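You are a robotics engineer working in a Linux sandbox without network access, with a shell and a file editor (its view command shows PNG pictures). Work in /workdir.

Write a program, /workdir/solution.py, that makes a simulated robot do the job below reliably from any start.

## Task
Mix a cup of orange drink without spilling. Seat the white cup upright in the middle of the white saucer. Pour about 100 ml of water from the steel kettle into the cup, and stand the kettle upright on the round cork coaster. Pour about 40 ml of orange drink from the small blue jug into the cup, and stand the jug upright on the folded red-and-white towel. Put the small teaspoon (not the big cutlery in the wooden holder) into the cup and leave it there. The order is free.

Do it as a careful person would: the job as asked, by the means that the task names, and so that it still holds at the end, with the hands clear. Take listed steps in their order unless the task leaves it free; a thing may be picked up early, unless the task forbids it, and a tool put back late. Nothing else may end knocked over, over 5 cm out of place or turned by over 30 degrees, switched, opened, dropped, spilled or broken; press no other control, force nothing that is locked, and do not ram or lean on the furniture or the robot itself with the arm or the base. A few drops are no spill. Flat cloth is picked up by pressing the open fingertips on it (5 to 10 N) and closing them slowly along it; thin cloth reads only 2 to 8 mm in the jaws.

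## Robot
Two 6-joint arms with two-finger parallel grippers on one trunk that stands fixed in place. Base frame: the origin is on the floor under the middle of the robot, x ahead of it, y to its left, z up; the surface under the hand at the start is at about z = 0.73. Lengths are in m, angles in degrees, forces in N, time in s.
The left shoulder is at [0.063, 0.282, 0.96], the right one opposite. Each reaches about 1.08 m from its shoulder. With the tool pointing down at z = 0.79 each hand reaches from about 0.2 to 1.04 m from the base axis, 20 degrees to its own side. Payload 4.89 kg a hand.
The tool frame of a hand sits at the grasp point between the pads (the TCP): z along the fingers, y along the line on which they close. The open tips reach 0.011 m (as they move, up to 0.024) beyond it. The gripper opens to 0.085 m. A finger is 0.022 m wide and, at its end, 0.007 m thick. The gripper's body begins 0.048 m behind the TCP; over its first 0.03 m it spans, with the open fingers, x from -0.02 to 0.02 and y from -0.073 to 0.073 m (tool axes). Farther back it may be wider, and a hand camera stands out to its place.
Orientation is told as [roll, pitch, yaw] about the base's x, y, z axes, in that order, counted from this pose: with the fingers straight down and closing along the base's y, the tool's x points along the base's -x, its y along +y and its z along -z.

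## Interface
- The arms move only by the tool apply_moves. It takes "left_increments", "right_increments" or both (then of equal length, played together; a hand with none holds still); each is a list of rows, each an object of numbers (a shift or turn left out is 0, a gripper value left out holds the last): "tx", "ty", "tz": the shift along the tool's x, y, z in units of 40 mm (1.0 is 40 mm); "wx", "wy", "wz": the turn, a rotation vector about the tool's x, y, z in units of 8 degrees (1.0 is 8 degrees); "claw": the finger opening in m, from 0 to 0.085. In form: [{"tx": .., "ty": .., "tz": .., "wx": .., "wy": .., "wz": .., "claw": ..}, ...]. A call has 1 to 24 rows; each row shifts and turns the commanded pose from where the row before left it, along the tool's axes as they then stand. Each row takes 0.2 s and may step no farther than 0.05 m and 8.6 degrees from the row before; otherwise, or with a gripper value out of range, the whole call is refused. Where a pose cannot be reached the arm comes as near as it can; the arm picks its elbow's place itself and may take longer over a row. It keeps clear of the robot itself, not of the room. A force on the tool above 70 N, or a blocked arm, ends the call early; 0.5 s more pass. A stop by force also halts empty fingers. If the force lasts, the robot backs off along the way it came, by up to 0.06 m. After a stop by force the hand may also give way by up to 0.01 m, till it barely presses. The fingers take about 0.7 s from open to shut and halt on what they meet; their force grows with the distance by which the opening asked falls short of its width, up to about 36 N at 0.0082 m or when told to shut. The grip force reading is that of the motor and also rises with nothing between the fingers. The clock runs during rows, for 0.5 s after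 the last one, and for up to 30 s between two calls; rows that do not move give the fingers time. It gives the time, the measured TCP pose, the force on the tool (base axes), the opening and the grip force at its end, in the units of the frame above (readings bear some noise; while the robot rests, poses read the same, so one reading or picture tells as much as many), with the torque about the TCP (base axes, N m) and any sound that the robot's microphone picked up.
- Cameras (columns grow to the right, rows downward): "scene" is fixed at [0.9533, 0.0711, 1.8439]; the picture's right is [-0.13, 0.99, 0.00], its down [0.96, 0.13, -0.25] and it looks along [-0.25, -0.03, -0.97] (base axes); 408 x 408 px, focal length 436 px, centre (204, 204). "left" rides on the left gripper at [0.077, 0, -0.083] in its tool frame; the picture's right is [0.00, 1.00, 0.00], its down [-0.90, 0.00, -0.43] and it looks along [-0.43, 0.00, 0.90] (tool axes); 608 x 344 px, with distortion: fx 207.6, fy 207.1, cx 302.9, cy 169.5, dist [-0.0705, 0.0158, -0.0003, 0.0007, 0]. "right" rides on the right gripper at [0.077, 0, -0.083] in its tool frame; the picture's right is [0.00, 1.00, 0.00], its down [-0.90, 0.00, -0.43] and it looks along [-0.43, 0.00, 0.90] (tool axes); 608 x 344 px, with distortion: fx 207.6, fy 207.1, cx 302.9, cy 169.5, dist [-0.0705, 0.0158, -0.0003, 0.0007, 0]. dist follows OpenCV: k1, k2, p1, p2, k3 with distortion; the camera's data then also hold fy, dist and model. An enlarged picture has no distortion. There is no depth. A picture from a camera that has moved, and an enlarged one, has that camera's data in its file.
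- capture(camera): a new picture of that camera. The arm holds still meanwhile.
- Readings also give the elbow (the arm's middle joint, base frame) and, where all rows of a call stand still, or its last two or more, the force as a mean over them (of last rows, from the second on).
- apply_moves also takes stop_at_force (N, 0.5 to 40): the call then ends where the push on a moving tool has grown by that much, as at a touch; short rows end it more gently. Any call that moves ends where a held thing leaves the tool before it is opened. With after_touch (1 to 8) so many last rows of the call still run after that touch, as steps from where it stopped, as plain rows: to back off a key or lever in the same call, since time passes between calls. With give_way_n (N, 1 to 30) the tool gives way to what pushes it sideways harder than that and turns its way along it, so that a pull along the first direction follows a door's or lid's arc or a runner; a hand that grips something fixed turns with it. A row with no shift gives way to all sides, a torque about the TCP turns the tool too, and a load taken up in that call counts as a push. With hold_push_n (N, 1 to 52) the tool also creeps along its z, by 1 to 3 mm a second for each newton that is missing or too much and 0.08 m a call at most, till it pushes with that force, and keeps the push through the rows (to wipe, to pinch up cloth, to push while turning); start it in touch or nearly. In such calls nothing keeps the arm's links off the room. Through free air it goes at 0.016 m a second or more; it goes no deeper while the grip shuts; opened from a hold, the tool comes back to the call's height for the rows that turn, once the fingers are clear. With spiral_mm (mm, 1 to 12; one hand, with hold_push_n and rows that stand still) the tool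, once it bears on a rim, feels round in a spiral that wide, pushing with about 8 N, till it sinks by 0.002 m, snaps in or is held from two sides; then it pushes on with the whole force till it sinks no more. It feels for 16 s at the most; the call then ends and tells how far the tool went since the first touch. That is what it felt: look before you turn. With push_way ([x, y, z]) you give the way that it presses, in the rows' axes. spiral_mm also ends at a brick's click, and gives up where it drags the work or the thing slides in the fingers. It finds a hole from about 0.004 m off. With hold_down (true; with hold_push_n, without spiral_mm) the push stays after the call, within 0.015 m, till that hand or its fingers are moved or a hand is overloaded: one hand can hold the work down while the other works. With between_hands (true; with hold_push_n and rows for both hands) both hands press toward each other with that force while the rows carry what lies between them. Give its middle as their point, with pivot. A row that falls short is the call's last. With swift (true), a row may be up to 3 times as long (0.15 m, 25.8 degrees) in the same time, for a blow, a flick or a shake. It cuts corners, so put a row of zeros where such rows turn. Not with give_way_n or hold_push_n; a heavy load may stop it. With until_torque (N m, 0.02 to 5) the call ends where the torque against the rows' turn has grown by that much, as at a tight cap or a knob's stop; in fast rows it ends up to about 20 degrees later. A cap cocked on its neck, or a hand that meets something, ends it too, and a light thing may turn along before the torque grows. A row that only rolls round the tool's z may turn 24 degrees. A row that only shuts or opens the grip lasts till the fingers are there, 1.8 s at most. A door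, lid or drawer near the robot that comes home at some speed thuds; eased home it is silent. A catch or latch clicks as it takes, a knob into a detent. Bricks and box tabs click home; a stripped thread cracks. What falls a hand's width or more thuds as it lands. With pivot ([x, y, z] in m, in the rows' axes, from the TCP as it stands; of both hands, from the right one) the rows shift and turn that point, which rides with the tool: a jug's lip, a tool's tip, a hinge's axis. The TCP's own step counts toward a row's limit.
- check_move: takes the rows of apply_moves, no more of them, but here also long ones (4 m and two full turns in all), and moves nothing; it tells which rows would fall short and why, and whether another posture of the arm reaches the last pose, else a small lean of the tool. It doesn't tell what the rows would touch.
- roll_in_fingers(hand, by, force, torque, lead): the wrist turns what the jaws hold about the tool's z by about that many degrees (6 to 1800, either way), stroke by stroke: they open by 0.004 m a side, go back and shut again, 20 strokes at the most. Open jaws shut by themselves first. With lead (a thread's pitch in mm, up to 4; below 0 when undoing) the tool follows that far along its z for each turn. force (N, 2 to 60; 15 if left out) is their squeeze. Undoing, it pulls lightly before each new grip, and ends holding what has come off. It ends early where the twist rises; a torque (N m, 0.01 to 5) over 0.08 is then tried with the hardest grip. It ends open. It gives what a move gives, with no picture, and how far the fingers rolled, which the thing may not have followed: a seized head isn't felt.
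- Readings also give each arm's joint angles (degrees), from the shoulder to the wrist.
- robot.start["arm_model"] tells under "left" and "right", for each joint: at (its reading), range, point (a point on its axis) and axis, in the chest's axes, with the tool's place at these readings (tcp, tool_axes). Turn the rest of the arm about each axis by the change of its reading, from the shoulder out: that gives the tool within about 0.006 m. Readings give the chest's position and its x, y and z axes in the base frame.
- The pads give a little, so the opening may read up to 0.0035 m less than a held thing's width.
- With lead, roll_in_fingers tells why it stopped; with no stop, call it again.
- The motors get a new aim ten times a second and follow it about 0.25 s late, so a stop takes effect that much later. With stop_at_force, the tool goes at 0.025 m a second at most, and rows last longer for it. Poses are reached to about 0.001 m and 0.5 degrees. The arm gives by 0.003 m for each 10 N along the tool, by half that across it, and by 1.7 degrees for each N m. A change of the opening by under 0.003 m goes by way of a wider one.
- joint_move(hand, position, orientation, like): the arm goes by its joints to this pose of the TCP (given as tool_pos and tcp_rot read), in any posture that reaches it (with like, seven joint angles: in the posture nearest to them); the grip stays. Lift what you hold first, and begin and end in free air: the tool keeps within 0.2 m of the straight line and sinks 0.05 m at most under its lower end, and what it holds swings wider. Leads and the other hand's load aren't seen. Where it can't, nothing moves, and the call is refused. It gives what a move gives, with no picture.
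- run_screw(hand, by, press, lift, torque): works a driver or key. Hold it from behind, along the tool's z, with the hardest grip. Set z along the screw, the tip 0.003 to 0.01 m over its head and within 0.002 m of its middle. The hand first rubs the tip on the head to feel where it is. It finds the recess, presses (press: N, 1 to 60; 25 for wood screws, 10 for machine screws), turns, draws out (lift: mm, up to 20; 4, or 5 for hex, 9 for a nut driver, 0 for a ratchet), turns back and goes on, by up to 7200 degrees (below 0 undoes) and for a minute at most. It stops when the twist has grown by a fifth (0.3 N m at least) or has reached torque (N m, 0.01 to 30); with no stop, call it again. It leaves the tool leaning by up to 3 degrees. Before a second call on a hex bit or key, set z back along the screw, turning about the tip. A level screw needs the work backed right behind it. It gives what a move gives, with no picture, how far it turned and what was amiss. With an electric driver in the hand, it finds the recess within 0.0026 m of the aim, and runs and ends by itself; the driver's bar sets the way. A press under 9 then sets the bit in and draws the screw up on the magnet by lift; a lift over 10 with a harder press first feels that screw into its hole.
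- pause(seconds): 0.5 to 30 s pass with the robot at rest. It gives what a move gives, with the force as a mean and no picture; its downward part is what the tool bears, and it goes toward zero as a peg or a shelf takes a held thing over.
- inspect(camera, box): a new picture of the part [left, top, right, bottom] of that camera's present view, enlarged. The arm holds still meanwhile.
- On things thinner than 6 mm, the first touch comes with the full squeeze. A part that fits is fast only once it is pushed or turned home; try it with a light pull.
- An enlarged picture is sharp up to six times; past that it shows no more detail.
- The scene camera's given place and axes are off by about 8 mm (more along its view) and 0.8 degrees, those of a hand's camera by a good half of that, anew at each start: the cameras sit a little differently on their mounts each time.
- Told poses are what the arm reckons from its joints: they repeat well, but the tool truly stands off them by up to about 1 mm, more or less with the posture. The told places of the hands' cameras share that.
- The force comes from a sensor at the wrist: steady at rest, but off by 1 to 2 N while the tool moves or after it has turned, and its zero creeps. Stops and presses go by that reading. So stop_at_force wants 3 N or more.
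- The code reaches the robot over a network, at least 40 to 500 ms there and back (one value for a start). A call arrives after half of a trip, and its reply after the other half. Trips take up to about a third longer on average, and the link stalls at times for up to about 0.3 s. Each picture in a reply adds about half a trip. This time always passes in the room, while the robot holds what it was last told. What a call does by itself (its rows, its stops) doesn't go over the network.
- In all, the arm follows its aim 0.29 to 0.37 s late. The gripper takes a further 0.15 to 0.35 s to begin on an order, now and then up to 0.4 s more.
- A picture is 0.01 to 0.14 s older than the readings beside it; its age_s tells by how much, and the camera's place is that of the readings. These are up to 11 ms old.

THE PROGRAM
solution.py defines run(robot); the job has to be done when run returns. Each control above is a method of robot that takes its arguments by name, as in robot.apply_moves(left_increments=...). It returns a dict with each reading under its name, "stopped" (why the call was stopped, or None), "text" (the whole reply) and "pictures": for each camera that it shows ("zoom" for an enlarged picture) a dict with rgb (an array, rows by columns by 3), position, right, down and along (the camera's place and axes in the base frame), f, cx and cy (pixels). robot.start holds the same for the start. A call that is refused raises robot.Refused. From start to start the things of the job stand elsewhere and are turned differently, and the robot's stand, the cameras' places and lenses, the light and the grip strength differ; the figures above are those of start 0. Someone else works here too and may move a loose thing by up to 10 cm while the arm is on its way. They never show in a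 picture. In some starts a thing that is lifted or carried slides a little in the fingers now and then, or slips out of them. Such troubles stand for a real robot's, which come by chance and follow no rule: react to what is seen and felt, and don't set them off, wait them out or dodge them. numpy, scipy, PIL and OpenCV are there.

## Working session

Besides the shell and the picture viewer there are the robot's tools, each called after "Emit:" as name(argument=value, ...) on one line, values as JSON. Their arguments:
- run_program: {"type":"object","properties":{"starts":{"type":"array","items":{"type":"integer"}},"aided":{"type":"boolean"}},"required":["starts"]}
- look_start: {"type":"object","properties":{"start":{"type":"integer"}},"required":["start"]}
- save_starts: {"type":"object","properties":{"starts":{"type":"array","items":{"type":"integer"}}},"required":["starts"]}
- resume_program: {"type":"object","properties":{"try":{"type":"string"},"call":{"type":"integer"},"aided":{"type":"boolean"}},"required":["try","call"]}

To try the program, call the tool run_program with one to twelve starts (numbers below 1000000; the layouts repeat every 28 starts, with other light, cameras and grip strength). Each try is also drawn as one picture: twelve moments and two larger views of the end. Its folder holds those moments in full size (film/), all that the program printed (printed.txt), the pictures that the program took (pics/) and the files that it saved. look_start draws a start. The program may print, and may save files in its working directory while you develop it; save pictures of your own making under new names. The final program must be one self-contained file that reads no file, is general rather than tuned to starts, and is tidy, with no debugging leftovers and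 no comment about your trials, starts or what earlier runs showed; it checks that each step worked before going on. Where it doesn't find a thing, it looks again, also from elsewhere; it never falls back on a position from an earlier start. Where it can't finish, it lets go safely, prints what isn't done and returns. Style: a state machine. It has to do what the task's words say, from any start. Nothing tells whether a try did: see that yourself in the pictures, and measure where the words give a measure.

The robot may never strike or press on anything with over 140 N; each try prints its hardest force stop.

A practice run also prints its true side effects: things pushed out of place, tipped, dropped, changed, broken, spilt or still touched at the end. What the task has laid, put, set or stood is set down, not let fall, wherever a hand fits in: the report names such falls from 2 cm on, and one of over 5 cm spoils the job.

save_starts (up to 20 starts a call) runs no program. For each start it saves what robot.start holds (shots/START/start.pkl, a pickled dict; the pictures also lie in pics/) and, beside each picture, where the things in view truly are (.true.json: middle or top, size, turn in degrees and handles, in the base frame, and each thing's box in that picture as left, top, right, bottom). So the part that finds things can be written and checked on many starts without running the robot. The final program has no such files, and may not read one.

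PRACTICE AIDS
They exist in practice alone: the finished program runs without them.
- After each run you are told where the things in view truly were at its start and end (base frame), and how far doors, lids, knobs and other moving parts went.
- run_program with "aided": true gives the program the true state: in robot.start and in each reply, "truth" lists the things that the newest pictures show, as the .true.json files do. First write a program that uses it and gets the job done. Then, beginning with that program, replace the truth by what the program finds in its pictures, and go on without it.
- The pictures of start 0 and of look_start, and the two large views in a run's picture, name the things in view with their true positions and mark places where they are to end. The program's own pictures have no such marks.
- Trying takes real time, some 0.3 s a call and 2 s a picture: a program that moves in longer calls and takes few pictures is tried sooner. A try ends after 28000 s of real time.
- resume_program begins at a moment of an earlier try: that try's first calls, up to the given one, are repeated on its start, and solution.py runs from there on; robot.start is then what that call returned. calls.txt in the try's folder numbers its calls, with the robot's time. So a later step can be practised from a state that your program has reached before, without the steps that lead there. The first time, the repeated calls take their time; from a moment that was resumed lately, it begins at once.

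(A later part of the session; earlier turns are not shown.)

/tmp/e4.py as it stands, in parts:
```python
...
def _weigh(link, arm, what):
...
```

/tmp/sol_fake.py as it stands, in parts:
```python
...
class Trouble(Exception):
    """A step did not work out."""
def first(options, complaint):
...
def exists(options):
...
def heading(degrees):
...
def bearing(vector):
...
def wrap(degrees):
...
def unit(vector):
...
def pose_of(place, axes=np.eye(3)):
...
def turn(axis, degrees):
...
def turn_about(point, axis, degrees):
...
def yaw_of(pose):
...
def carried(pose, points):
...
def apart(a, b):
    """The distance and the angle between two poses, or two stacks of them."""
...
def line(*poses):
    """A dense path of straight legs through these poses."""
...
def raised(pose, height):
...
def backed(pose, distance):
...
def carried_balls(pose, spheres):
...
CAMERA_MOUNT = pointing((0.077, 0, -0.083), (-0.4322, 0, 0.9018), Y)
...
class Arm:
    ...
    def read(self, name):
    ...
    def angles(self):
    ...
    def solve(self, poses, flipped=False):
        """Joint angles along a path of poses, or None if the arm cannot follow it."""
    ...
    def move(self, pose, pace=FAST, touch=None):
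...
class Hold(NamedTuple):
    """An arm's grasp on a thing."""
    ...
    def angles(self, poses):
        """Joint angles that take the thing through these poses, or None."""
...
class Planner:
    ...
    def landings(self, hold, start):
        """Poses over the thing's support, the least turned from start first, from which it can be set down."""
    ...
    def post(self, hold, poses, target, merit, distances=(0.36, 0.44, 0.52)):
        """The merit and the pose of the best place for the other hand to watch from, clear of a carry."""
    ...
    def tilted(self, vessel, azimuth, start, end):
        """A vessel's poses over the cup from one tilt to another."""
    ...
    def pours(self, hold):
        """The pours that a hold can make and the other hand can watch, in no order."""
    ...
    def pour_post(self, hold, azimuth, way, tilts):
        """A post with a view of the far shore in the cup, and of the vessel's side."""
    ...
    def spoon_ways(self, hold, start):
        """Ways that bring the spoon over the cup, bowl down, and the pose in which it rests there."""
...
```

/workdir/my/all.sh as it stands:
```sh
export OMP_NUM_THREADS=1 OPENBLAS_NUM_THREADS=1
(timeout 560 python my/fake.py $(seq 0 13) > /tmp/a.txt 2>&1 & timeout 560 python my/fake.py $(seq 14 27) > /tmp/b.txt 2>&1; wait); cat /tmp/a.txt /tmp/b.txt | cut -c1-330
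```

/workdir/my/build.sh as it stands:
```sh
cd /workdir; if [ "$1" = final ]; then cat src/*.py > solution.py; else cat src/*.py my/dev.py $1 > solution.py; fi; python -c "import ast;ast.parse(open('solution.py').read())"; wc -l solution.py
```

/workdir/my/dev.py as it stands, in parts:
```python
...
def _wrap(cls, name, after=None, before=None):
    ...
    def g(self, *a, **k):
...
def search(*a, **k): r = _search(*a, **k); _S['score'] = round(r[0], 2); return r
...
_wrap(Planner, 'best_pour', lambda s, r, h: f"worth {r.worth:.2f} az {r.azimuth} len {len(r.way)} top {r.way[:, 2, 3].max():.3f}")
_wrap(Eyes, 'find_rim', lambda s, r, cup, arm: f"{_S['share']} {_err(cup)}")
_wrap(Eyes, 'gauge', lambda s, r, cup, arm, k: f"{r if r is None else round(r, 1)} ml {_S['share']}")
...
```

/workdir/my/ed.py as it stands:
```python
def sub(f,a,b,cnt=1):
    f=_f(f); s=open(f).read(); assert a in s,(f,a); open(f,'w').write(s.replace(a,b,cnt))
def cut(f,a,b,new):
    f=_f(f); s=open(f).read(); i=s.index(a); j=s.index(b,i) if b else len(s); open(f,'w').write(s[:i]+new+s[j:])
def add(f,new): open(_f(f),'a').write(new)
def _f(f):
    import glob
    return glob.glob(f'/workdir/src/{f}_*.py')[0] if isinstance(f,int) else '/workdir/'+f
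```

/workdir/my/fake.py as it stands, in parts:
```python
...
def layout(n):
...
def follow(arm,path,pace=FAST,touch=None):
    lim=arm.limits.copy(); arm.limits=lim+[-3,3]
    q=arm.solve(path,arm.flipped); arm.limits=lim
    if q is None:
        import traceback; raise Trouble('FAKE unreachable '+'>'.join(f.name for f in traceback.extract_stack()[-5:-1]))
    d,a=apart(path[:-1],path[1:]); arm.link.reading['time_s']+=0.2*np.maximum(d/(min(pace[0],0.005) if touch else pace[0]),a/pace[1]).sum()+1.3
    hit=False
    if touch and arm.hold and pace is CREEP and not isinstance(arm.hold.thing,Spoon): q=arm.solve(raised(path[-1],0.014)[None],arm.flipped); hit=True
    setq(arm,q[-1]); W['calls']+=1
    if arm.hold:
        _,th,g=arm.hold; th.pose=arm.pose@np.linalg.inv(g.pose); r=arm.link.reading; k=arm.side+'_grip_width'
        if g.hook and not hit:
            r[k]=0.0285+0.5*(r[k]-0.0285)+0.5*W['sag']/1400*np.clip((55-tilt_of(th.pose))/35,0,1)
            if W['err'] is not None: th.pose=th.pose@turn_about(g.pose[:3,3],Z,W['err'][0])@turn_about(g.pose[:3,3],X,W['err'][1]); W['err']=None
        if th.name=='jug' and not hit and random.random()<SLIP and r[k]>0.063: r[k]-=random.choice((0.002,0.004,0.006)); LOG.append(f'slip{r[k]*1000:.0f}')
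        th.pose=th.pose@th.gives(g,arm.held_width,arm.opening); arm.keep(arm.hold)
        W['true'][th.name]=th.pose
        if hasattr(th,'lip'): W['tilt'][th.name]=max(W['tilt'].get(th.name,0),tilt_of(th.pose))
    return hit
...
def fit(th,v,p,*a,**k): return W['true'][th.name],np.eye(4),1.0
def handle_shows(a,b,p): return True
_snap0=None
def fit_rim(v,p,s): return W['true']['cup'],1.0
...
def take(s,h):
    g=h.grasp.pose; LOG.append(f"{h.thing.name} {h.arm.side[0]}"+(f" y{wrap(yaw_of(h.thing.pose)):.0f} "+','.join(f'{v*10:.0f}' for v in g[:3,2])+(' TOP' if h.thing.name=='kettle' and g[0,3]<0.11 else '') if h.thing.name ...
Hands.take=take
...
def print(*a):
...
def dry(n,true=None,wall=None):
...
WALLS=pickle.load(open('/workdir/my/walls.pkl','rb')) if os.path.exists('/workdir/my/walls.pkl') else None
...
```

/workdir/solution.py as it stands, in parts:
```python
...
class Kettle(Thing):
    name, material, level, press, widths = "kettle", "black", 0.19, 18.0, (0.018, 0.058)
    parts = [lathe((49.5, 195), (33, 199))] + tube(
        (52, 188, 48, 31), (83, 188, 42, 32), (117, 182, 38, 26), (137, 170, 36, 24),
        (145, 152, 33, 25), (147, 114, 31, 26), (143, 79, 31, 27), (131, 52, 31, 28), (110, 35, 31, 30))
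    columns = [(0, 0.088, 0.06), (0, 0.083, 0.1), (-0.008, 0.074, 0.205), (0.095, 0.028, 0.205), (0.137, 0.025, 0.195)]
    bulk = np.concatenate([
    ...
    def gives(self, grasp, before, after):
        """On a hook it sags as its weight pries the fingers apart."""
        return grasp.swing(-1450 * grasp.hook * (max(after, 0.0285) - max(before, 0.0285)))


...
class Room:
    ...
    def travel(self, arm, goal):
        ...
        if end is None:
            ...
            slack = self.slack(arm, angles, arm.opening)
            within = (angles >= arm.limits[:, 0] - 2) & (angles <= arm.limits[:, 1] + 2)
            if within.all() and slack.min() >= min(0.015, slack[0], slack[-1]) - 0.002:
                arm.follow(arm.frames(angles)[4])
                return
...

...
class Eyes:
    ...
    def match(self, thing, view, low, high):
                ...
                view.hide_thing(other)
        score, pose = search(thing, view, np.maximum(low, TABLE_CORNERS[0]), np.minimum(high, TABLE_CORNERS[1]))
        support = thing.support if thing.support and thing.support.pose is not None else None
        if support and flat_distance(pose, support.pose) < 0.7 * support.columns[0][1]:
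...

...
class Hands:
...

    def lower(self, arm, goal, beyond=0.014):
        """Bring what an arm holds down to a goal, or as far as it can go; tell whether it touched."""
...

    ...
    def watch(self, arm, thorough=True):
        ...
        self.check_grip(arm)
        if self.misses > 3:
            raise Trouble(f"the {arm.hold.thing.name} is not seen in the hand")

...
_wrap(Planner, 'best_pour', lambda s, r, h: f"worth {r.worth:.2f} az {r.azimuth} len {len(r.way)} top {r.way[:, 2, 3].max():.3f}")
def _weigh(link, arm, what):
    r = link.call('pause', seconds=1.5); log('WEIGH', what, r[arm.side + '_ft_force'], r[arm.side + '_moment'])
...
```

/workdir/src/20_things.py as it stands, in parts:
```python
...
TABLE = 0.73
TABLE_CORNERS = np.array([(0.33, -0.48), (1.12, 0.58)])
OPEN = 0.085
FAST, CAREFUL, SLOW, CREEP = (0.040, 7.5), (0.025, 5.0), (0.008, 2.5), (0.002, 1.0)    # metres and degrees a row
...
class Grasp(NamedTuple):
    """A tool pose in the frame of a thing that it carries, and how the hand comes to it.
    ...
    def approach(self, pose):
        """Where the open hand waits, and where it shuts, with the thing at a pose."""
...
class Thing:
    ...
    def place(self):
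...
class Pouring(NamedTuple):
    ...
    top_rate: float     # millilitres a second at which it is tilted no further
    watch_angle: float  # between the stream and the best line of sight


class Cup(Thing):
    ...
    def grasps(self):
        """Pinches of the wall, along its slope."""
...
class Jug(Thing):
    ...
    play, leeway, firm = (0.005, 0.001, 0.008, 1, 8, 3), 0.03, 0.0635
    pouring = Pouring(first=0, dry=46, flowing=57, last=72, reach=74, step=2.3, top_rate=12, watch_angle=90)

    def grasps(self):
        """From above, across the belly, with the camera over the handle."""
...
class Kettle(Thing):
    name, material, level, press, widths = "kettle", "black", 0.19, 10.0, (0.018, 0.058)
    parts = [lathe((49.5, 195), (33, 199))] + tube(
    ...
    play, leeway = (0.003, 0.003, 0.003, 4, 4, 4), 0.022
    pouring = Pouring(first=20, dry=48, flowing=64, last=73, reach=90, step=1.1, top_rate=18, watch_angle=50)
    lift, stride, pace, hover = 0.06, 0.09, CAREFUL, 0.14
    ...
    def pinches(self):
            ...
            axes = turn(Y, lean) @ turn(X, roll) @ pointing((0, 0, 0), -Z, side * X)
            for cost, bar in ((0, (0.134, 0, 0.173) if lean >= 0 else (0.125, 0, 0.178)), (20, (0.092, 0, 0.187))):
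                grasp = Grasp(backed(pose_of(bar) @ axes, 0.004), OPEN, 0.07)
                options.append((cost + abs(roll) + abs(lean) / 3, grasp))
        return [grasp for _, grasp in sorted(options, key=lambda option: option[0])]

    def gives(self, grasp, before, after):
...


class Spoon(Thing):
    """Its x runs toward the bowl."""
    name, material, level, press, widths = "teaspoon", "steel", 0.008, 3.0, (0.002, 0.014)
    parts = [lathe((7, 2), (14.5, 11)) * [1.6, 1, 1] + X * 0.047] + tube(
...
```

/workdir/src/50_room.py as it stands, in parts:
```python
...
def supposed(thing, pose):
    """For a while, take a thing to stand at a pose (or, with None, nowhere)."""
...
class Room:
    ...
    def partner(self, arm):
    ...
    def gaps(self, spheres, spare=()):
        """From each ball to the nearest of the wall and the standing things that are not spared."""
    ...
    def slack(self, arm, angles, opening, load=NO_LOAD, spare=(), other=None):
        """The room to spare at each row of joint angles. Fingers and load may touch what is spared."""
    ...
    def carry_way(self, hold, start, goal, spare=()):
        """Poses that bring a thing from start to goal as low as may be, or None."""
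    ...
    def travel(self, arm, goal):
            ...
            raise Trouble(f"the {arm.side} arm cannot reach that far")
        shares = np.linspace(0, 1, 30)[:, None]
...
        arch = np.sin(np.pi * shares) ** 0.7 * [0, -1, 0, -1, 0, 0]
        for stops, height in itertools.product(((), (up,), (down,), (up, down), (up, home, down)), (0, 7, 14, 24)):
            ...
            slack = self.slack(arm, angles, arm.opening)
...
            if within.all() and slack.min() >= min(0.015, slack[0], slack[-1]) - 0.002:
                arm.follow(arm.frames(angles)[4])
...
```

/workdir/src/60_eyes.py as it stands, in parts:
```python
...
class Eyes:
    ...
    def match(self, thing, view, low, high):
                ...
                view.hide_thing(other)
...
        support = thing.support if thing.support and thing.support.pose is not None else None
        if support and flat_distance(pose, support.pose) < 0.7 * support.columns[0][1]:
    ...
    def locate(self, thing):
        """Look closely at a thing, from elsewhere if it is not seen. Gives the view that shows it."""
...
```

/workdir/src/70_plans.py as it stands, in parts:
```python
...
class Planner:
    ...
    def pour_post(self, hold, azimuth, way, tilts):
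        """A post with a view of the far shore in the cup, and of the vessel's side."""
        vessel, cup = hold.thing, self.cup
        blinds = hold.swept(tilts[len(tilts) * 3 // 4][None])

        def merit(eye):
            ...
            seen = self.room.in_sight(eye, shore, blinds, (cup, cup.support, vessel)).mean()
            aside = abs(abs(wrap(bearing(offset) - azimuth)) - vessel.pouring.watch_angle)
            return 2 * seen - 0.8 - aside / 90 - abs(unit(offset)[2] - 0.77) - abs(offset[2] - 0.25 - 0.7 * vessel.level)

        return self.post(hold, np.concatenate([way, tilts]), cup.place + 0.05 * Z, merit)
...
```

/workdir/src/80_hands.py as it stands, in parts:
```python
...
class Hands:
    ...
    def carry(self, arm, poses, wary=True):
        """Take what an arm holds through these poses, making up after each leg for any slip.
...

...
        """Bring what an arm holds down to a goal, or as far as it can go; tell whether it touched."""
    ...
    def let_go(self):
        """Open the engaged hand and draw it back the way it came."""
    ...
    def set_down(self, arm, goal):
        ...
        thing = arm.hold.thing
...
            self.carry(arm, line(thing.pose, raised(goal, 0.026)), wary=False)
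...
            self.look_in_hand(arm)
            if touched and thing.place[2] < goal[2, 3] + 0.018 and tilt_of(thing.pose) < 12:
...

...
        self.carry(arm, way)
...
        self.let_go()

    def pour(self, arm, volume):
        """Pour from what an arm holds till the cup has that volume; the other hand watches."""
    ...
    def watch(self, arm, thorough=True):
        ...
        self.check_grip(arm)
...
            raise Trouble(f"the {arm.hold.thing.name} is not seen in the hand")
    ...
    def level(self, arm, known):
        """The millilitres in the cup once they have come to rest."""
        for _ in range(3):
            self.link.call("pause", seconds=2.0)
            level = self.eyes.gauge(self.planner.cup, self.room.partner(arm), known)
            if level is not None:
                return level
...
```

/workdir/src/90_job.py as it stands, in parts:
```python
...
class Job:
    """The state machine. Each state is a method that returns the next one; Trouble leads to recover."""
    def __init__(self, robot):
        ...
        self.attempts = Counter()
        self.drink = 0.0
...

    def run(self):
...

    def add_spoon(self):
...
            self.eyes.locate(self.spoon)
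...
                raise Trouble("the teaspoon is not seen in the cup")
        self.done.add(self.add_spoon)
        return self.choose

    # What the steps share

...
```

```bash
cd /workdir; python - <<'E'
exec(open('my/ed.py').read())
# travel from a posture that is just past the planning limits
sub(50,'''            within = (angles >= arm.limits[:, 0] - 2) & (angles <= arm.limits[:, 1] + 2)
''','''            within = np.abs(angles - np.clip(angles, *arm.limits.T)) <= leave
''')
sub(50,'''        shares = np.linspace(0, 1, 30)[:, None]
        arch''','''        shares = np.linspace(0, 1, 30)[:, None]
        leave = 2 + np.abs(arm.angles - np.clip(arm.angles, *arm.limits.T))
        arch''')
# kettle
sub(20,'"kettle", "black", 0.19, 18.0,','"kettle", "black", 0.19, 10.0,')
cut(20,'''        """On a hook it sags as its weight''','''

class Spoon''','''        """On a hook it sags and slews as its weight pries the fingers apart."""
        sag = np.diff(np.interp((before, after), (0.0285, 0.046, 0.058), (0, 24.5, 30))) * grasp.hook
        return turn_about(np.array([0.128, 0, 0.136]), 0.23 * grasp.pose[1, 2] * Z - Y, sag)
''')
sub(80,'''        for _ in range(3):
            self.carry(arm, line(thing.pose, raised(goal, 0.026)), wary=False)
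            touched = self.lower(arm, goal)
''','''        for beyond in (0.014, 0.022, 0.03):
            self.carry(arm, line(thing.pose, raised(goal, 0.026)), wary=False)
            touched = self.lower(arm, goal, beyond)
''')
sub(80,'def lower(self, arm, goal, beyond=0.014):','def lower(self, arm, goal, beyond):')
sub(80,'''        if self.misses > 3:''','''        if self.misses > 3 and not arm.hold.grasp.hook:''')
# search only in front of the wall
sub(60,'''        score, pose = search(thing, view, np.maximum(low, TABLE_CORNERS[0]), np.minimum(high, TABLE_CORNERS[1]))
''','''        corners = np.minimum(np.clip((low, high), *TABLE_CORNERS), (self.room.wall - 0.03, np.inf))
        score, pose = search(thing, view, *corners)
''')
# spoon
cut(90,'''    def add_spoon(self):''','''    # What the steps share''','''    def add_spoon(self):
        view = self.eyes.locate(self.cup)
        if self.bare_cup is None or not handle_shows(self.bare_cup, view, self.cup.pose):
            self.bare_cup = view
            self.eyes.locate(self.spoon)
            self.hands.put_in_cup(self.take(self.spoon, self.planner.spoon_holds))
            if not handle_shows(self.bare_cup, self.eyes.locate(self.cup), self.cup.pose):
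                raise Trouble("the teaspoon is not seen in the cup")
        self.done.add(self.add_spoon)
        return self.choose

''')
sub(90,'''        self.drink = 0.0
''','''        self.drink = 0.0
        self.bare_cup = None        # a view of the cup before the spoon came
''')
sub(80,'''    def pour(self, arm, volume):''','''    def put_in_cup(self, arm):
        """Lower the spoon that an arm holds into the cup till its bowl is at the bottom, and let go."""
        way, rest = first(self.planner.spoon_ways(arm.hold, arm.hold.thing.pose), "no way into the cup")
        self.carry(arm, way)
        arm.move(raised(rest, 0.024) @ arm.hold.grasp.pose, SLOW)
        self.lower(arm, rest, beyond=0)
        self.let_go()

    def pour(self, arm, volume):''')
s=open('my/dev.py').read()
i=s.index("def _weigh("); j=s.index("_wrap(Eyes, 'find_rim'")
open('my/dev.py','w').write(s[:i]+s[j:])
s=open('my/fake.py').read()
s=s.replace("def handle_shows(a,b,p): return True","def handle_shows(a,b,p): return True\n_snap0=None")
s=s.replace("0.5*W['sag']/1450","0.5*W['sag']/1400")
s=s.replace("""+','.join(f'{v*10:.0f}' for v in g[:3,2])""","""+','.join(f'{v*10:.0f}' for v in g[:3,2])+(' TOP' if h.thing.name=='kettle' and g[0,3]<0.11 else '')""")
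open('my/fake.py','w').write(s)
E
grep -n "cutlery holder" runs/020_*/log.txt | awk '{print $1,$4,$5,$6}' | sort -u | head -40; grep -h "survey wall" runs/020_start21/log.txt
```

```text
runs/020_start11/log.txt:7: [1.046 0.16 0.73
runs/020_start13/log.txt:7: [1.043 0.15 0.73
runs/020_start14/log.txt:7: [0.994 0.209 0.73
runs/020_start16/log.txt:2: survey wall 1.094
runs/020_start16/log.txt:7: none  
runs/020_start18/log.txt:203: survey wall 1.097
runs/020_start18/log.txt:208: [1.041 0.231 0.73
runs/020_start18/log.txt:259: [1.04 0.237 0.73
runs/020_start18/log.txt:307: [1.04 0.235 0.73
runs/020_start18/log.txt:358: [1.04 0.238 0.73
runs/020_start18/log.txt:7: [1.041 0.231 0.73
runs/020_start19/log.txt:7: [1.028 0.162 0.73
runs/020_start21/log.txt:268: [0.955 0.159 0.73
runs/020_start21/log.txt:303: [0.956 0.16 0.73
runs/020_start21/log.txt:320: [0.956 0.16 0.73
runs/020_start21/log.txt:337: [0.955 0.159 0.73
runs/020_start21/log.txt:354: [0.955 0.159 0.73
runs/020_start21/log.txt:371: [0.956 0.16 0.73
runs/020_start21/log.txt:7: [0.959 0.163 0.73
runs/020_start23/log.txt:241: [1.044 0.121 0.73
runs/020_start23/log.txt:274: [1.042 0.121 0.73
runs/020_start23/log.txt:307: [1.043 0.121 0.73
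runs/020_start23/log.txt:49: survey wall 1.097
runs/020_start23/log.txt:54: [1.045 0.116 0.73
runs/020_start23/log.txt:7: [1.045 0.116 0.73
runs/020_start3/log.txt:217: [1.003 0.21 0.73
runs/020_start3/log.txt:234: [1.003 0.21 0.73
runs/020_start3/log.txt:251: [1.003 0.21 0.73
runs/020_start3/log.txt:268: [1.004 0.209 0.73
runs/020_start3/log.txt:285: [0.997 0.205 0.73
runs/020_start3/log.txt:7: [1.014 0.206 0.73
runs/020_start7/log.txt:7: [0.983 0.21 0.73
runs/020_start8/log.txt:7: [0.988 0.163 0.73
runs/020_start9/log.txt:7: [1.044 0.165 0.73
  54.0 #22 survey wall 1.043 missing []
 682.8 #410 survey wall 1.046 missing []
 938.6 #500 survey wall 1.046 missing []
1055.0 #534 survey wall 1.046 missing []
1166.7 #568 survey wall 1.046 missing ['teaspoon']
1268.8 #602 survey wall 1.046 missing []
1370.2 #636 survey wall 1.046 missing ['teaspoon']
```

```bash
cd /workdir; ERR=3 bash my/all.sh
```

```text
0: cpu 16 sim 639 pics 187 calls 187 | cup l; jug l y82 -3,-0,-10; az-96 eye-39/37/0.45; kettle r y-12 5,2,-8; kettle r y-57 0,10,0; az108 eye57/36/0.39; teaspoon l
1: cpu 28 sim 641 pics 181 calls 188 | cup l; jug l y140 -3,-0,-10; az0 eye-90/43/0.29; kettle l y14 5,-2,-8; kettle l y44 -0,-10,-0; az-84 eye-51/36/0.39; teaspoon l
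2: cpu 109 sim 594 pics 167 calls 173 | cup l; jug l y-46 -0,-0,-10; jug l y-76 -3,-0,-10; az-24 eye-66/29/0.49; kettle r y161 -0,-10,-0; az0 eye60/36/0.39; teaspoon l
3: cpu 12 sim 555 pics 163 calls 158 | cup l; jug l y43 -3,-0,-10; az12 eye-87/43/0.29; kettle r y-69 0,10,0; az132 eye48/36/0.39; teaspoon l
4: cpu 10 sim 562 pics 160 calls 164 | cup l; jug l y-152 -3,-0,-10; az24 eye-99/43/0.29; kettle r y91 -0,-10,-0; az0 eye60/28/0.36; teaspoon l
5: cpu 15 sim 549 pics 160 calls 161 | cup l; jug l y24 -3,-0,-10; az0 eye-90/44/0.34; kettle r y110 -0,-10,-0; az0 eye60/36/0.39; teaspoon l
6: cpu 46 sim 612 pics 177 calls 178 | cup l; jug r y-25 -0,-0,-10; jug l y35 -3,-0,-10; az-96 eye6/44/0.40; kettle r y-79 0,10,0; az96 eye54/36/0.39; teaspoon l
7: cpu 14 sim 569 pics 159 calls 170 | cup l; jug l y138 -3,-0,-10; az36 eye-96/43/0.29; kettle r y95 -0,-10,-0; az-12 eye72/43/0.29; teaspoon l
8: cpu 14 sim 562 pics 166 calls 166 | cup l; jug l y59 -3,-0,-10; az-60 eye-90/44/0.34; kettle r y88 -0,-10,-0; az0 eye60/35/0.33; teaspoon l
9: cpu 30 sim 647 pics 190 calls 189 | cup l; jug r y-83 -0,-0,-10; jug l y-128 -3,-0,-10; az-108 eye18/44/0.40; kettle r y-101 0,10,0; az96 eye54/36/0.39; teaspoon l
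10: cpu 18 sim 579 pics 159 calls 168 | cup l; jug l y-131 -3,-0,-10; az48 eye-123/44/0.34; kettle r y89 2,-6,-8; kettle r y119 -0,-10,-0; az-12 eye87/36/0.39; teaspoon l
11: cpu 11 sim 603 pics 177 calls 174 | cup l; jug l y1 -3,-0,-10; az-108 eye18/44/0.40; kettle r y-13 5,2,-8 TOP; kettle r y-58 0,10,0; az84 eye51/36/0.39; teaspoon l
12: cpu 16 sim 634 pics 178 calls 184 | cup l; jug l y-110 -3,-0,-10; az-132 eye42/44/0.34; kettle r y-15 5,2,-8; kettle r y-60 0,10,0; az84 eye51/36/0.39; teaspoon r
13: cpu 11 sim 632 pics 187 calls 188 | cup r; jug l y167 -3,-0,-10; az-120 eye30/44/0.40; kettle r y-95 0,10,0; az84 eye51/36/0.39; teaspoon l
14: cpu 19 sim 572 pics 165 calls 169 | cup l; jug l y-93 -3,-0,-10; az-48 eye-72/29/0.49; kettle r y125 -0,-10,-0; az-12 eye72/28/0.36; teaspoon l
15: cpu 26 sim 567 pics 162 calls 162 | cup l; jug l y-72 -3,-0,-10; az0 eye-90/35/0.33; kettle r y-23 5,4,-8; kettle r y-68 0,10,0; az132 eye48/36/0.39; teaspoon l
16: cpu 14 sim 631 pics 195 calls 184 | cup l; jug l y-98 -3,-0,-10; az-108 eye18/44/0.40; kettle r y-103 0,10,0; az84 eye51/36/0.39; teaspoon l
17: cpu 19 sim 621 pics 179 calls 182 | cup l; jug l y-58 -3,-0,-10; az-60 eye-75/29/0.49; kettle r y97 -0,-10,-0; az0 eye60/28/0.36; teaspoon l
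18: cpu 30 sim 677 pics 185 calls 198 | cup l; jug l y-146 -3,-0,-10; az-96 eye-24/44/0.40; kettle l y-94 2,6,-8; kettle l y-154 0,10,0; az36 eye-126/44/0.40; PUTDOWN; kettle l y-145 0,10,0; !! park_kettle: FAKE unreachable set_down>lg>let_go>move x1; teaspoon l
19: cpu 18 sim 548 pics 144 calls 153 | cup l; jug l y19 -3,-0,-10; az36 eye-111/43/0.29; kettle r y-48 2,4,-9 TOP; kettle r y-78 0,10,0; az132 eye48/36/0.39; teaspoon l
20: cpu 22 sim 658 pics 170 calls 187 | cup l; jug l y-1 -0,-0,-10; jug l y14 -3,-0,-10; az12 eye-102/44/0.40; kettle l y-174 0,0,-10; kettle l y-144 0,10,0; az36 eye-126/44/0.40; PUTDOWN; kettle l y-144 0,10,0; !! park_kettle: FAKE unreachable set_down>lg>let_go>move x1; teaspoon l
21: cpu 13 sim 611 pics 174 calls 184 | cup l; jug r y-176 -3,-0,-10; az-48 eye108/43/0.29; kettle r y-12 3,0,-10; kettle r y-42 0,10,0; az108 eye-48/36/0.39; teaspoon l
22: cpu 17 sim 608 pics 167 calls 172 | cup l; jug r y-33 -0,-0,-10; jug l y-18 -3,-0,-10; az12 eye-87/43/0.29; kettle r y-95 0,0,-10; kettle r y-110 0,10,0; az84 eye51/36/0.39; teaspoon l
23: cpu 7 sim 535 pics 157 calls 155 | cup l; jug r y151 -3,-0,-10; az120 eye60/44/0.40; kettle r y-80 0,10,0; az132 eye48/36/0.39; teaspoon l
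24: cpu 13 sim 620 pics 178 calls 181 | cup l; jug l y25 -3,-0,-10; az-108 eye18/44/0.40; kettle r y-173 -3,0,-9; kettle r y-113 0,10,0; az84 eye51/36/0.39; teaspoon l
25: cpu 16 sim 556 pics 162 calls 162 | cup l; jug r y-83 -3,-0,-10; az132 eye-87/43/0.29; kettle r y-40 5,4,-8; kettle r y-70 0,10,0; az144 eye51/36/0.39; teaspoon l
26: cpu 10 sim 606 pics 177 calls 182 | cup l; jug l y-95 -3,-0,-10; az-60 eye-75/37/0.45; kettle r y132 -0,-10,-0; az-12 eye72/28/0.36; teaspoon l
27: cpu 13 sim 554 pics 163 calls 159 | cup l; jug l y39 -3,-0,-10; az0 eye-90/44/0.34; kettle r y-75 0,10,0; az132 eye48/36/0.39; teaspoon l
```

```bash
cd /workdir; cat > my/t_18.py <<'E'
exec(open('my/fake.py').read().split("if __name__")[0])
import builtins
np.set_printoptions(precision=3,suppress=True,linewidth=200)
class Stop(Exception): pass
def pw(s): raise Stop
Job.pour_water=pw
for n in (18,20):
    try: dry(n)
    except Stop: pass
    j=W['job']; builtins.print(n,'wall',j.room.wall,{t.name:(t.place[:2],round(yaw_of(t.pose))) for t in j.room.things})
    k=j.kettle; P0=k.pose
    for spin in range(-180,180,15):
        with supposed(k,P0@turn(Z,spin)):
            out=[]
            sw=j.room.gaps(carried_balls(k.pose,k.bulk),(k,*j.room.flat_things)).min()
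            for arm in j.room.arms:
                for g in k.grasps():
                    h=Hold(arm,k,g); a=arm.solve(line(*g.approach(k.pose)),True)
                    if a is None: continue
                    sl=j.room.slack(arm,a,g.opening,spare=(k,),other=j.room.partner(arm).bulk_at_home).min()
                    s=f"{arm.side[0]}{g.pose[1,2]:+.0f} slack{sl*1000:.0f}"
                    if sl>=0:
                        ps=sorted(j.planner.pours(h),key=lambda p:-p.worth)
                        s+=' '+','.join(f"az{p.azimuth}/e{wrap(bearing((p.post@CAMERA_MOUNT)[:3,3]-j.cup.place)-p.azimuth):.0f}/w{p.worth:.1f}" for p in ps[:3])+f" land{exists(j.planner.landings(h,k.pose))}"
                    out.append(s)
            builtins.print(f"  yaw {wrap(yaw_of(k.pose)):.0f} gap {sw*1000:.0f}",' | '.join(out))
E
python my/t_18.py
```

```text
18 wall 1.0850000000000004 {'cup': (array([0.838, 0.256]), -242), 'jug': (array([ 0.544, -0.216]), 84), 'kettle': (array([0.956, 0.011]), -94), 'teaspoon': (array([0.479, 0.109]), -237), 'cutlery holder': (array([1.03 , 0.226]), 0), 'saucer': (array([0.838, 0.256]), 18), 'towel': (array([ 0.544, -0.216]), 66), 'coaster': (array([ 0.732, -0.173]), -2)}
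  yaw 86 gap -2 l-1 slack-35
  yaw 101 gap 29 l-1 slack-5
  yaw 116 gap 42 l-1 slack5 az-36/e-54/w0.3,az-48/e-42/w0.2,az-120/e30/w0.1 landTrue | r-1 slack5  landTrue
  yaw 131 gap 41 l-1 slack-39 | r-1 slack5  landTrue
  yaw 146 gap 41 r-1 slack5  landTrue
  yaw 161 gap 41 r-1 slack5  landTrue
  yaw 176 gap 41 
  yaw -169 gap 42 
  yaw -154 gap 40 l+1 slack5 az36/e-126/w-0.4 landFalse
  yaw -139 gap 42 l+1 slack5  landFalse
  yaw -124 gap 41 l+1 slack5  landFalse | r+1 slack-22
  yaw -109 gap 41 l+1 slack5  landFalse | r+1 slack5  landTrue
  yaw -94 gap 41 r+1 slack5  landTrue
  yaw -79 gap 40 r+1 slack5  landTrue
  yaw -64 gap 42 r+1 slack5  landTrue
  yaw -49 gap 13 
  yaw -34 gap -12 
  yaw -19 gap -30 
  yaw -4 gap -37 
  yaw 11 gap -35 
  yaw 26 gap -23 
  yaw 41 gap -1 
  yaw 56 gap -2 l-1 slack-45
  yaw 71 gap -15 l-1 slack-45
20 wall 1.1000000000000003 {'cup': (array([0.777, 0.222]), -90), 'jug': (array([ 0.477, -0.215]), -168), 'kettle': (array([0.848, 0.015]), -174), 'teaspoon': (array([0.422, 0.02 ]), -262), 'cutlery holder': (array([1.045, 0.22 ]), 0), 'saucer': (array([0.777, 0.222]), -183), 'towel': (array([ 0.477, -0.215]), -180), 'coaster': (array([ 0.703, -0.34 ]), -70)}
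  yaw 6 gap 56 
  yaw 21 gap 58 
  yaw 36 gap 47 l-1 slack-21
  yaw 51 gap 43 l-1 slack-3
  yaw 66 gap 57 l-1 slack5 az-84/e-51/w0.3,az-72/e-48/w0.3,az-96/e-54/w0.3 landTrue
  yaw 81 gap 35 l-1 slack5 az-84/e-51/w0.3,az-72/e-48/w0.3,az-96/e-54/w0.3 landTrue
  yaw 96 gap 17 l-1 slack5 az-72/e-48/w0.3,az-60/e-45/w0.3,az-132/e42/w0.3 landTrue | r-1 slack5 az0/e60/w0.3,az-12/e72/w0.2,az-24/e84/w0.0 landTrue
  yaw 111 gap -8 l-1 slack5 az-132/e42/w0.4,az-60/e-45/w0.4,az-48/e-42/w0.4 landTrue | r-1 slack5 az0/e60/w0.3,az-12/e72/w0.2,az-24/e84/w0.0 landTrue
  yaw 126 gap 0 l-1 slack-34 | r-1 slack5 az0/e60/w0.3,az-12/e72/w0.2,az-24/e84/w0.0 landTrue
  yaw 141 gap 34 r-1 slack-4
  yaw 156 gap 56 r-1 slack5 az0/e60/w0.3,az-12/e72/w0.2,az-24/e84/w0.0 landTrue
  yaw 171 gap 58 
  yaw -174 gap 56 
  yaw -159 gap 58 l+1 slack5 az36/e-126/w-0.3 landTrue
  yaw -144 gap 56 l+1 slack5 az36/e-126/w-0.3 landTrue
  yaw -129 gap 57 l+1 slack5 az36/e-126/w-0.3 landTrue
  yaw -114 gap 57 l+1 slack5 az36/e-126/w-0.3 landTrue | r+1 slack-1
  yaw -99 gap 56 l+1 slack5  landTrue | r+1 slack5 az84/e51/w0.6,az96/e54/w0.5,az132/e48/w0.5 landTrue
  yaw -84 gap 59 l+1 slack-9 | r+1 slack-9
  yaw -69 gap 56 r+1 slack5 az84/e51/w0.6,az132/e48/w0.6,az96/e54/w0.5 landTrue
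  yaw -54 gap 57 r+1 slack5 az132/e48/w0.6,az84/e51/w0.5,az120/e45/w0.5 landTrue
  yaw -39 gap 57 r+1 slack5 az132/e48/w0.6,az120/e45/w0.5,az84/e51/w0.5 landTrue
  yaw -24 gap 56 
  yaw -9 gap 58 
```

```bash
cd /workdir; cat > my/t_18b.py <<'E'
exec(open('my/t_18.py').read().split("for n in")[0])
try: dry(18)
except Stop: pass
j=W['job']; k=j.kettle; pl=j.planner; room=j.room
h=Hold(room.arms[1],k,k.grasps()[0])
for az in range(48,170,12):
    t=pl.tilted(k,az,20,90); lim=h.arm.limits.copy(); h.arm.limits=lim+[-30,30]; a=h.angles(t); h.arm.limits=lim
    ok=[h.angles(p[None]) is not None for p in t]
    s=''.join('+' if o else '-' for o in ok)
    if all(ok):
        with supposed(k,None): sl=room.slack(h.arm,a,0.058,h.load,room.flat_things,room.arms[0].bulk_at_home)
        way=room.carry_way(h,k.pose,t[0]); s+=f" slack {sl.min()*1000:.0f} at {sl.argmin()} way {None if way is None else len(way)}"
        if way is not None: s+=f" post {pl.pour_post(h,az,way,t)[0]:.2f}"
    builtins.print(az,s,None if a is None else (a[0].round(),a[-1].round()))
E
python my/t_18b.py
```

```text
48 ------------------------- None
60 +++++++++++++------------ None
72 +++++++++++++++++-------- None
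84 ++++++++++++++++++++----- None
96 ++++++++++++++++++++++--- None
108 ++++++++++++++++++++++++- (array([ 17.,  55.,  50.,  15., -89., -20.]), array([  34.,   73.,    7.,  -10., -106.,  -90.]))
120 +++++++++++++++++++++++-- (array([ 14.,  68.,  25.,   3., -74., -20.]), array([ 30.,  72.,  10.,  -8., -90., -90.]))
132 ------------------------- None
144 ------------------------- None
156 ------------------------- None
168 ------------------------- None
```

```bash
cd /workdir; python - <<'E'
exec(open('my/ed.py').read())
sub(20,'last=73, reach=90, step=1.1, top_rate=18, watch_angle=50)','last=73, reach=82, step=1.1, top_rate=18, watch=(50, 50))')
sub(20,'step=2.3, top_rate=12, watch_angle=90)','step=2.3, top_rate=12, watch=(90, 90))')
sub(20,'''    watch_angle: float  # between the stream and the best line of sight''','''    watch: tuple        # the angle between the stream and the best line of sight, and its leeway''')
sub(70,'''            aside = abs(abs(wrap(bearing(offset) - azimuth)) - vessel.pouring.watch_angle)
            return 2 * seen - 0.8 - aside / 90 - abs(unit(offset)[2] - 0.77) - abs(offset[2] - 0.25 - 0.7 * vessel.level)
''','''            aside = abs(abs(wrap(bearing(offset) - azimuth)) - best_angle)
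            flaws = aside / 90 + abs(unit(offset)[2] - 0.77) + abs(offset[2] - 0.25 - 0.7 * vessel.level)
            return 2 * seen - 0.8 - flaws if aside <= leeway else 0.0
''')
sub(70,'''        vessel, cup = hold.thing, self.cup
        blinds''','''        vessel, cup, (best_angle, leeway) = hold.thing, self.cup, hold.thing.pouring.watch
        blinds''')
sub(20,'''            for cost, bar in ((0, (0.134, 0, 0.173) if lean >= 0 else (0.125, 0, 0.178)), (20, (0.092, 0, 0.187))):
                grasp = Grasp(backed(pose_of(bar) @ axes, 0.004), OPEN, 0.07)
                options.append((cost + abs(roll) + abs(lean) / 3, grasp))
''','''            bars = {0: (0.134, 0, 0.173) if lean >= 0 else (0.125, 0, 0.178), 20: (0.092, 0, 0.187)}
            for cost in (0, 20) if abs(roll) < 30 else (0,):
                grasp = Grasp(backed(pose_of(bars[cost]) @ axes, 0.004), OPEN, 0.07)
                options.append((cost + abs(roll) + abs(lean) / 3, grasp))
''')
E
ERR=3 bash my/all.sh | sed 's/cup [lr];.*jug [lr] y[-0-9]* -3,-0,-10; //'
```

```text
0: cpu 11 sim 637 pics 187 calls 186 | az-96 eye-39/37/0.45; kettle r y-12 5,2,-8; kettle r y-57 0,10,0; az96 eye54/36/0.39; teaspoon l
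1: cpu 17 sim 641 pics 181 calls 188 | az0 eye-90/43/0.29; kettle l y14 5,-2,-8; kettle l y44 -0,-10,-0; az-84 eye-51/36/0.39; teaspoon l
2: cpu 77 sim 594 pics 167 calls 173 | az-24 eye-66/29/0.49; kettle r y161 -0,-10,-0; az0 eye60/36/0.39; teaspoon l
3: cpu 11 sim 555 pics 163 calls 158 | az12 eye-87/43/0.29; kettle r y-69 0,10,0; az132 eye48/36/0.39; teaspoon l
4: cpu 10 sim 562 pics 160 calls 164 | az24 eye-99/43/0.29; kettle r y91 -0,-10,-0; az0 eye60/28/0.36; teaspoon l
5: cpu 15 sim 549 pics 160 calls 161 | az0 eye-90/44/0.34; kettle r y110 -0,-10,-0; az0 eye60/36/0.39; teaspoon l
6: cpu 40 sim 614 pics 177 calls 179 | az-96 eye6/44/0.40; kettle r y-79 0,10,0; az84 eye51/36/0.39; teaspoon l
7: cpu 10 sim 569 pics 159 calls 170 | az36 eye-96/43/0.29; kettle r y95 -0,-10,-0; az-12 eye72/43/0.29; teaspoon l
8: cpu 11 sim 562 pics 166 calls 166 | az-60 eye-90/44/0.34; kettle r y88 -0,-10,-0; az0 eye60/35/0.33; teaspoon l
9: cpu 22 sim 647 pics 190 calls 189 | az-108 eye18/44/0.40; kettle r y-101 0,10,0; az84 eye51/36/0.39; teaspoon l
10: cpu 16 sim 579 pics 159 calls 168 | az48 eye-123/44/0.34; kettle r y89 2,-6,-8; kettle r y119 -0,-10,-0; az-12 eye87/36/0.39; teaspoon l
11: cpu 7 sim 603 pics 177 calls 174 | az-108 eye18/44/0.40; kettle r y-13 5,2,-8 TOP; kettle r y-58 0,10,0; az84 eye51/36/0.39; teaspoon l
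12: cpu 10 sim 634 pics 178 calls 184 | az-132 eye42/44/0.34; kettle r y-15 5,2,-8; kettle r y-60 0,10,0; az84 eye51/36/0.39; teaspoon r
13: cpu 7 sim 632 pics 187 calls 188 | az-120 eye30/44/0.40; kettle r y-95 0,10,0; az84 eye51/36/0.39; teaspoon l
14: cpu 14 sim 571 pics 165 calls 169 | az-48 eye-72/29/0.49; kettle r y125 -0,-10,-0; az0 eye60/28/0.36; teaspoon l
15: cpu 17 sim 567 pics 162 calls 162 | az0 eye-90/35/0.33; kettle r y-23 5,4,-8; kettle r y-68 0,10,0; az132 eye48/36/0.39; teaspoon l
16: cpu 11 sim 631 pics 195 calls 184 | az-108 eye18/44/0.40; kettle r y-103 0,10,0; az84 eye51/36/0.39; teaspoon l
17: cpu 11 sim 621 pics 179 calls 182 | az-60 eye-75/29/0.49; kettle r y97 -0,-10,-0; az0 eye60/28/0.36; teaspoon l
18: cpu 6 sim 617 pics 194 calls 183 | az-96 eye-24/44/0.40; kettle r y-94 0,10,0; az96 eye54/36/0.39; teaspoon l
19: cpu 12 sim 548 pics 144 calls 153 | az36 eye-111/43/0.29; kettle r y-48 2,4,-9 TOP; kettle r y-78 0,10,0; az132 eye48/36/0.39; teaspoon l
20: cpu 29 sim 597 pics 164 calls 168 | az12 eye-102/44/0.40; kettle l y-174 0,2,-10; kettle r y-99 0,10,0; az84 eye51/36/0.39; teaspoon l
21: cpu 10 sim 611 pics 174 calls 184 | az-48 eye108/43/0.29; kettle r y-12 3,0,-10; kettle r y-42 0,10,0; az108 eye-48/36/0.39; teaspoon l
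22: cpu 16 sim 608 pics 167 calls 172 | az12 eye-87/43/0.29; kettle r y-95 0,0,-10; kettle r y-110 0,10,0; az84 eye51/36/0.39; teaspoon l
23: cpu 7 sim 535 pics 157 calls 155 | az120 eye60/44/0.40; kettle r y-80 0,10,0; az132 eye48/36/0.39; teaspoon l
24: cpu 14 sim 620 pics 178 calls 181 | az-108 eye18/44/0.40; kettle r y-173 -3,0,-9; kettle r y-113 0,10,0; az84 eye51/36/0.39; teaspoon l
25: cpu 12 sim 556 pics 162 calls 162 | az132 eye-87/43/0.29; kettle r y-40 5,4,-8; kettle r y-70 0,10,0; az144 eye51/36/0.39; teaspoon l
26: cpu 11 sim 606 pics 177 calls 182 | az-60 eye-75/37/0.45; kettle r y132 -0,-10,-0; az0 eye60/28/0.36; teaspoon l
27: cpu 11 sim 554 pics 163 calls 159 | az0 eye-90/44/0.34; kettle r y-75 0,10,0; az132 eye48/36/0.39; teaspoon l
```

```bash
cd /workdir; bash my/build.sh; cat > my/stress.py <<'E'
exec(open('my/fake.py').read().split("if __name__")[0])
import builtins
R={'cup':0.075,'saucer':0.075,'coaster':0.05,'towel':0.1,'jug':0.075,'kettle':0.09,'teaspoon':0.06}
def moved(n,seed):
    rng=np.random.default_rng(seed); L=layout(n); wall=WALLS[n][0]
    for _ in range(200):
        k=list(R)[rng.integers(7)]; d=heading(rng.uniform(0,360))*rng.uniform(0.04,0.1); P=pose_of(d)@L[k]@turn(Z,rng.uniform(-15,15))
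        def circ(k,P): return [(P[:3,3],R[k])]+([(carried(P,X*0.135),0.03)] if k=='kettle' else [])
        others=[c for o in R if o!=k for c in circ(o,L[o])]+[(np.array([wall-0.055,WALLS[n][1],TABLE]),0.06)]
        if all(np.linalg.norm(a-b)>r+s-0.01 for a,r in circ(k,P) for b,s in others) and all(a[0]+r<wall and a[0]-r>0.33 and -0.45<a[1]<0.5 for a,r in circ(k,P)):
            L[k]=P; return L,f"{k}{np.round(d[:2]*100).astype(int)}"
if __name__=='__main__':
    for seed in range(int(sys.argv[1]),int(sys.argv[2])):
        L,what=moved(seed%28,seed)
        builtins.print(seed,what,dry(seed%28,L),flush=True)
E
export OMP_NUM_THREADS=1 OPENBLAS_NUM_THREADS=1; mkdir -p /tmp/st; ERR=3 SLIP=0.02 nohup nice -n 19 python my/stress.py 0 112 > /tmp/st/a.txt 2>&1 &
sleep 45; cat /tmp/st/a.txt | cut -c1-250
```

```text
1870 solution.py
0 kettle[-1  4] 0: cpu 8 sim 636 pics 187 calls 186 | cup l; jug l y82 -3,-0,-10; az-96 eye-39/37/0.45; kettle r y-27 5,2,-8; kettle r y-57 0,10,0; az96 eye54/36/0.39; teaspoon l
1 towel[ 5 -1] 1: cpu 14 sim 641 pics 181 calls 188 | cup l; jug l y140 -3,-0,-10; az0 eye-90/43/0.29; slip68; kettle l y14 5,-2,-8; kettle l y44 -0,-10,-0; az-84 eye-51/36/0.39; teaspoon l
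```

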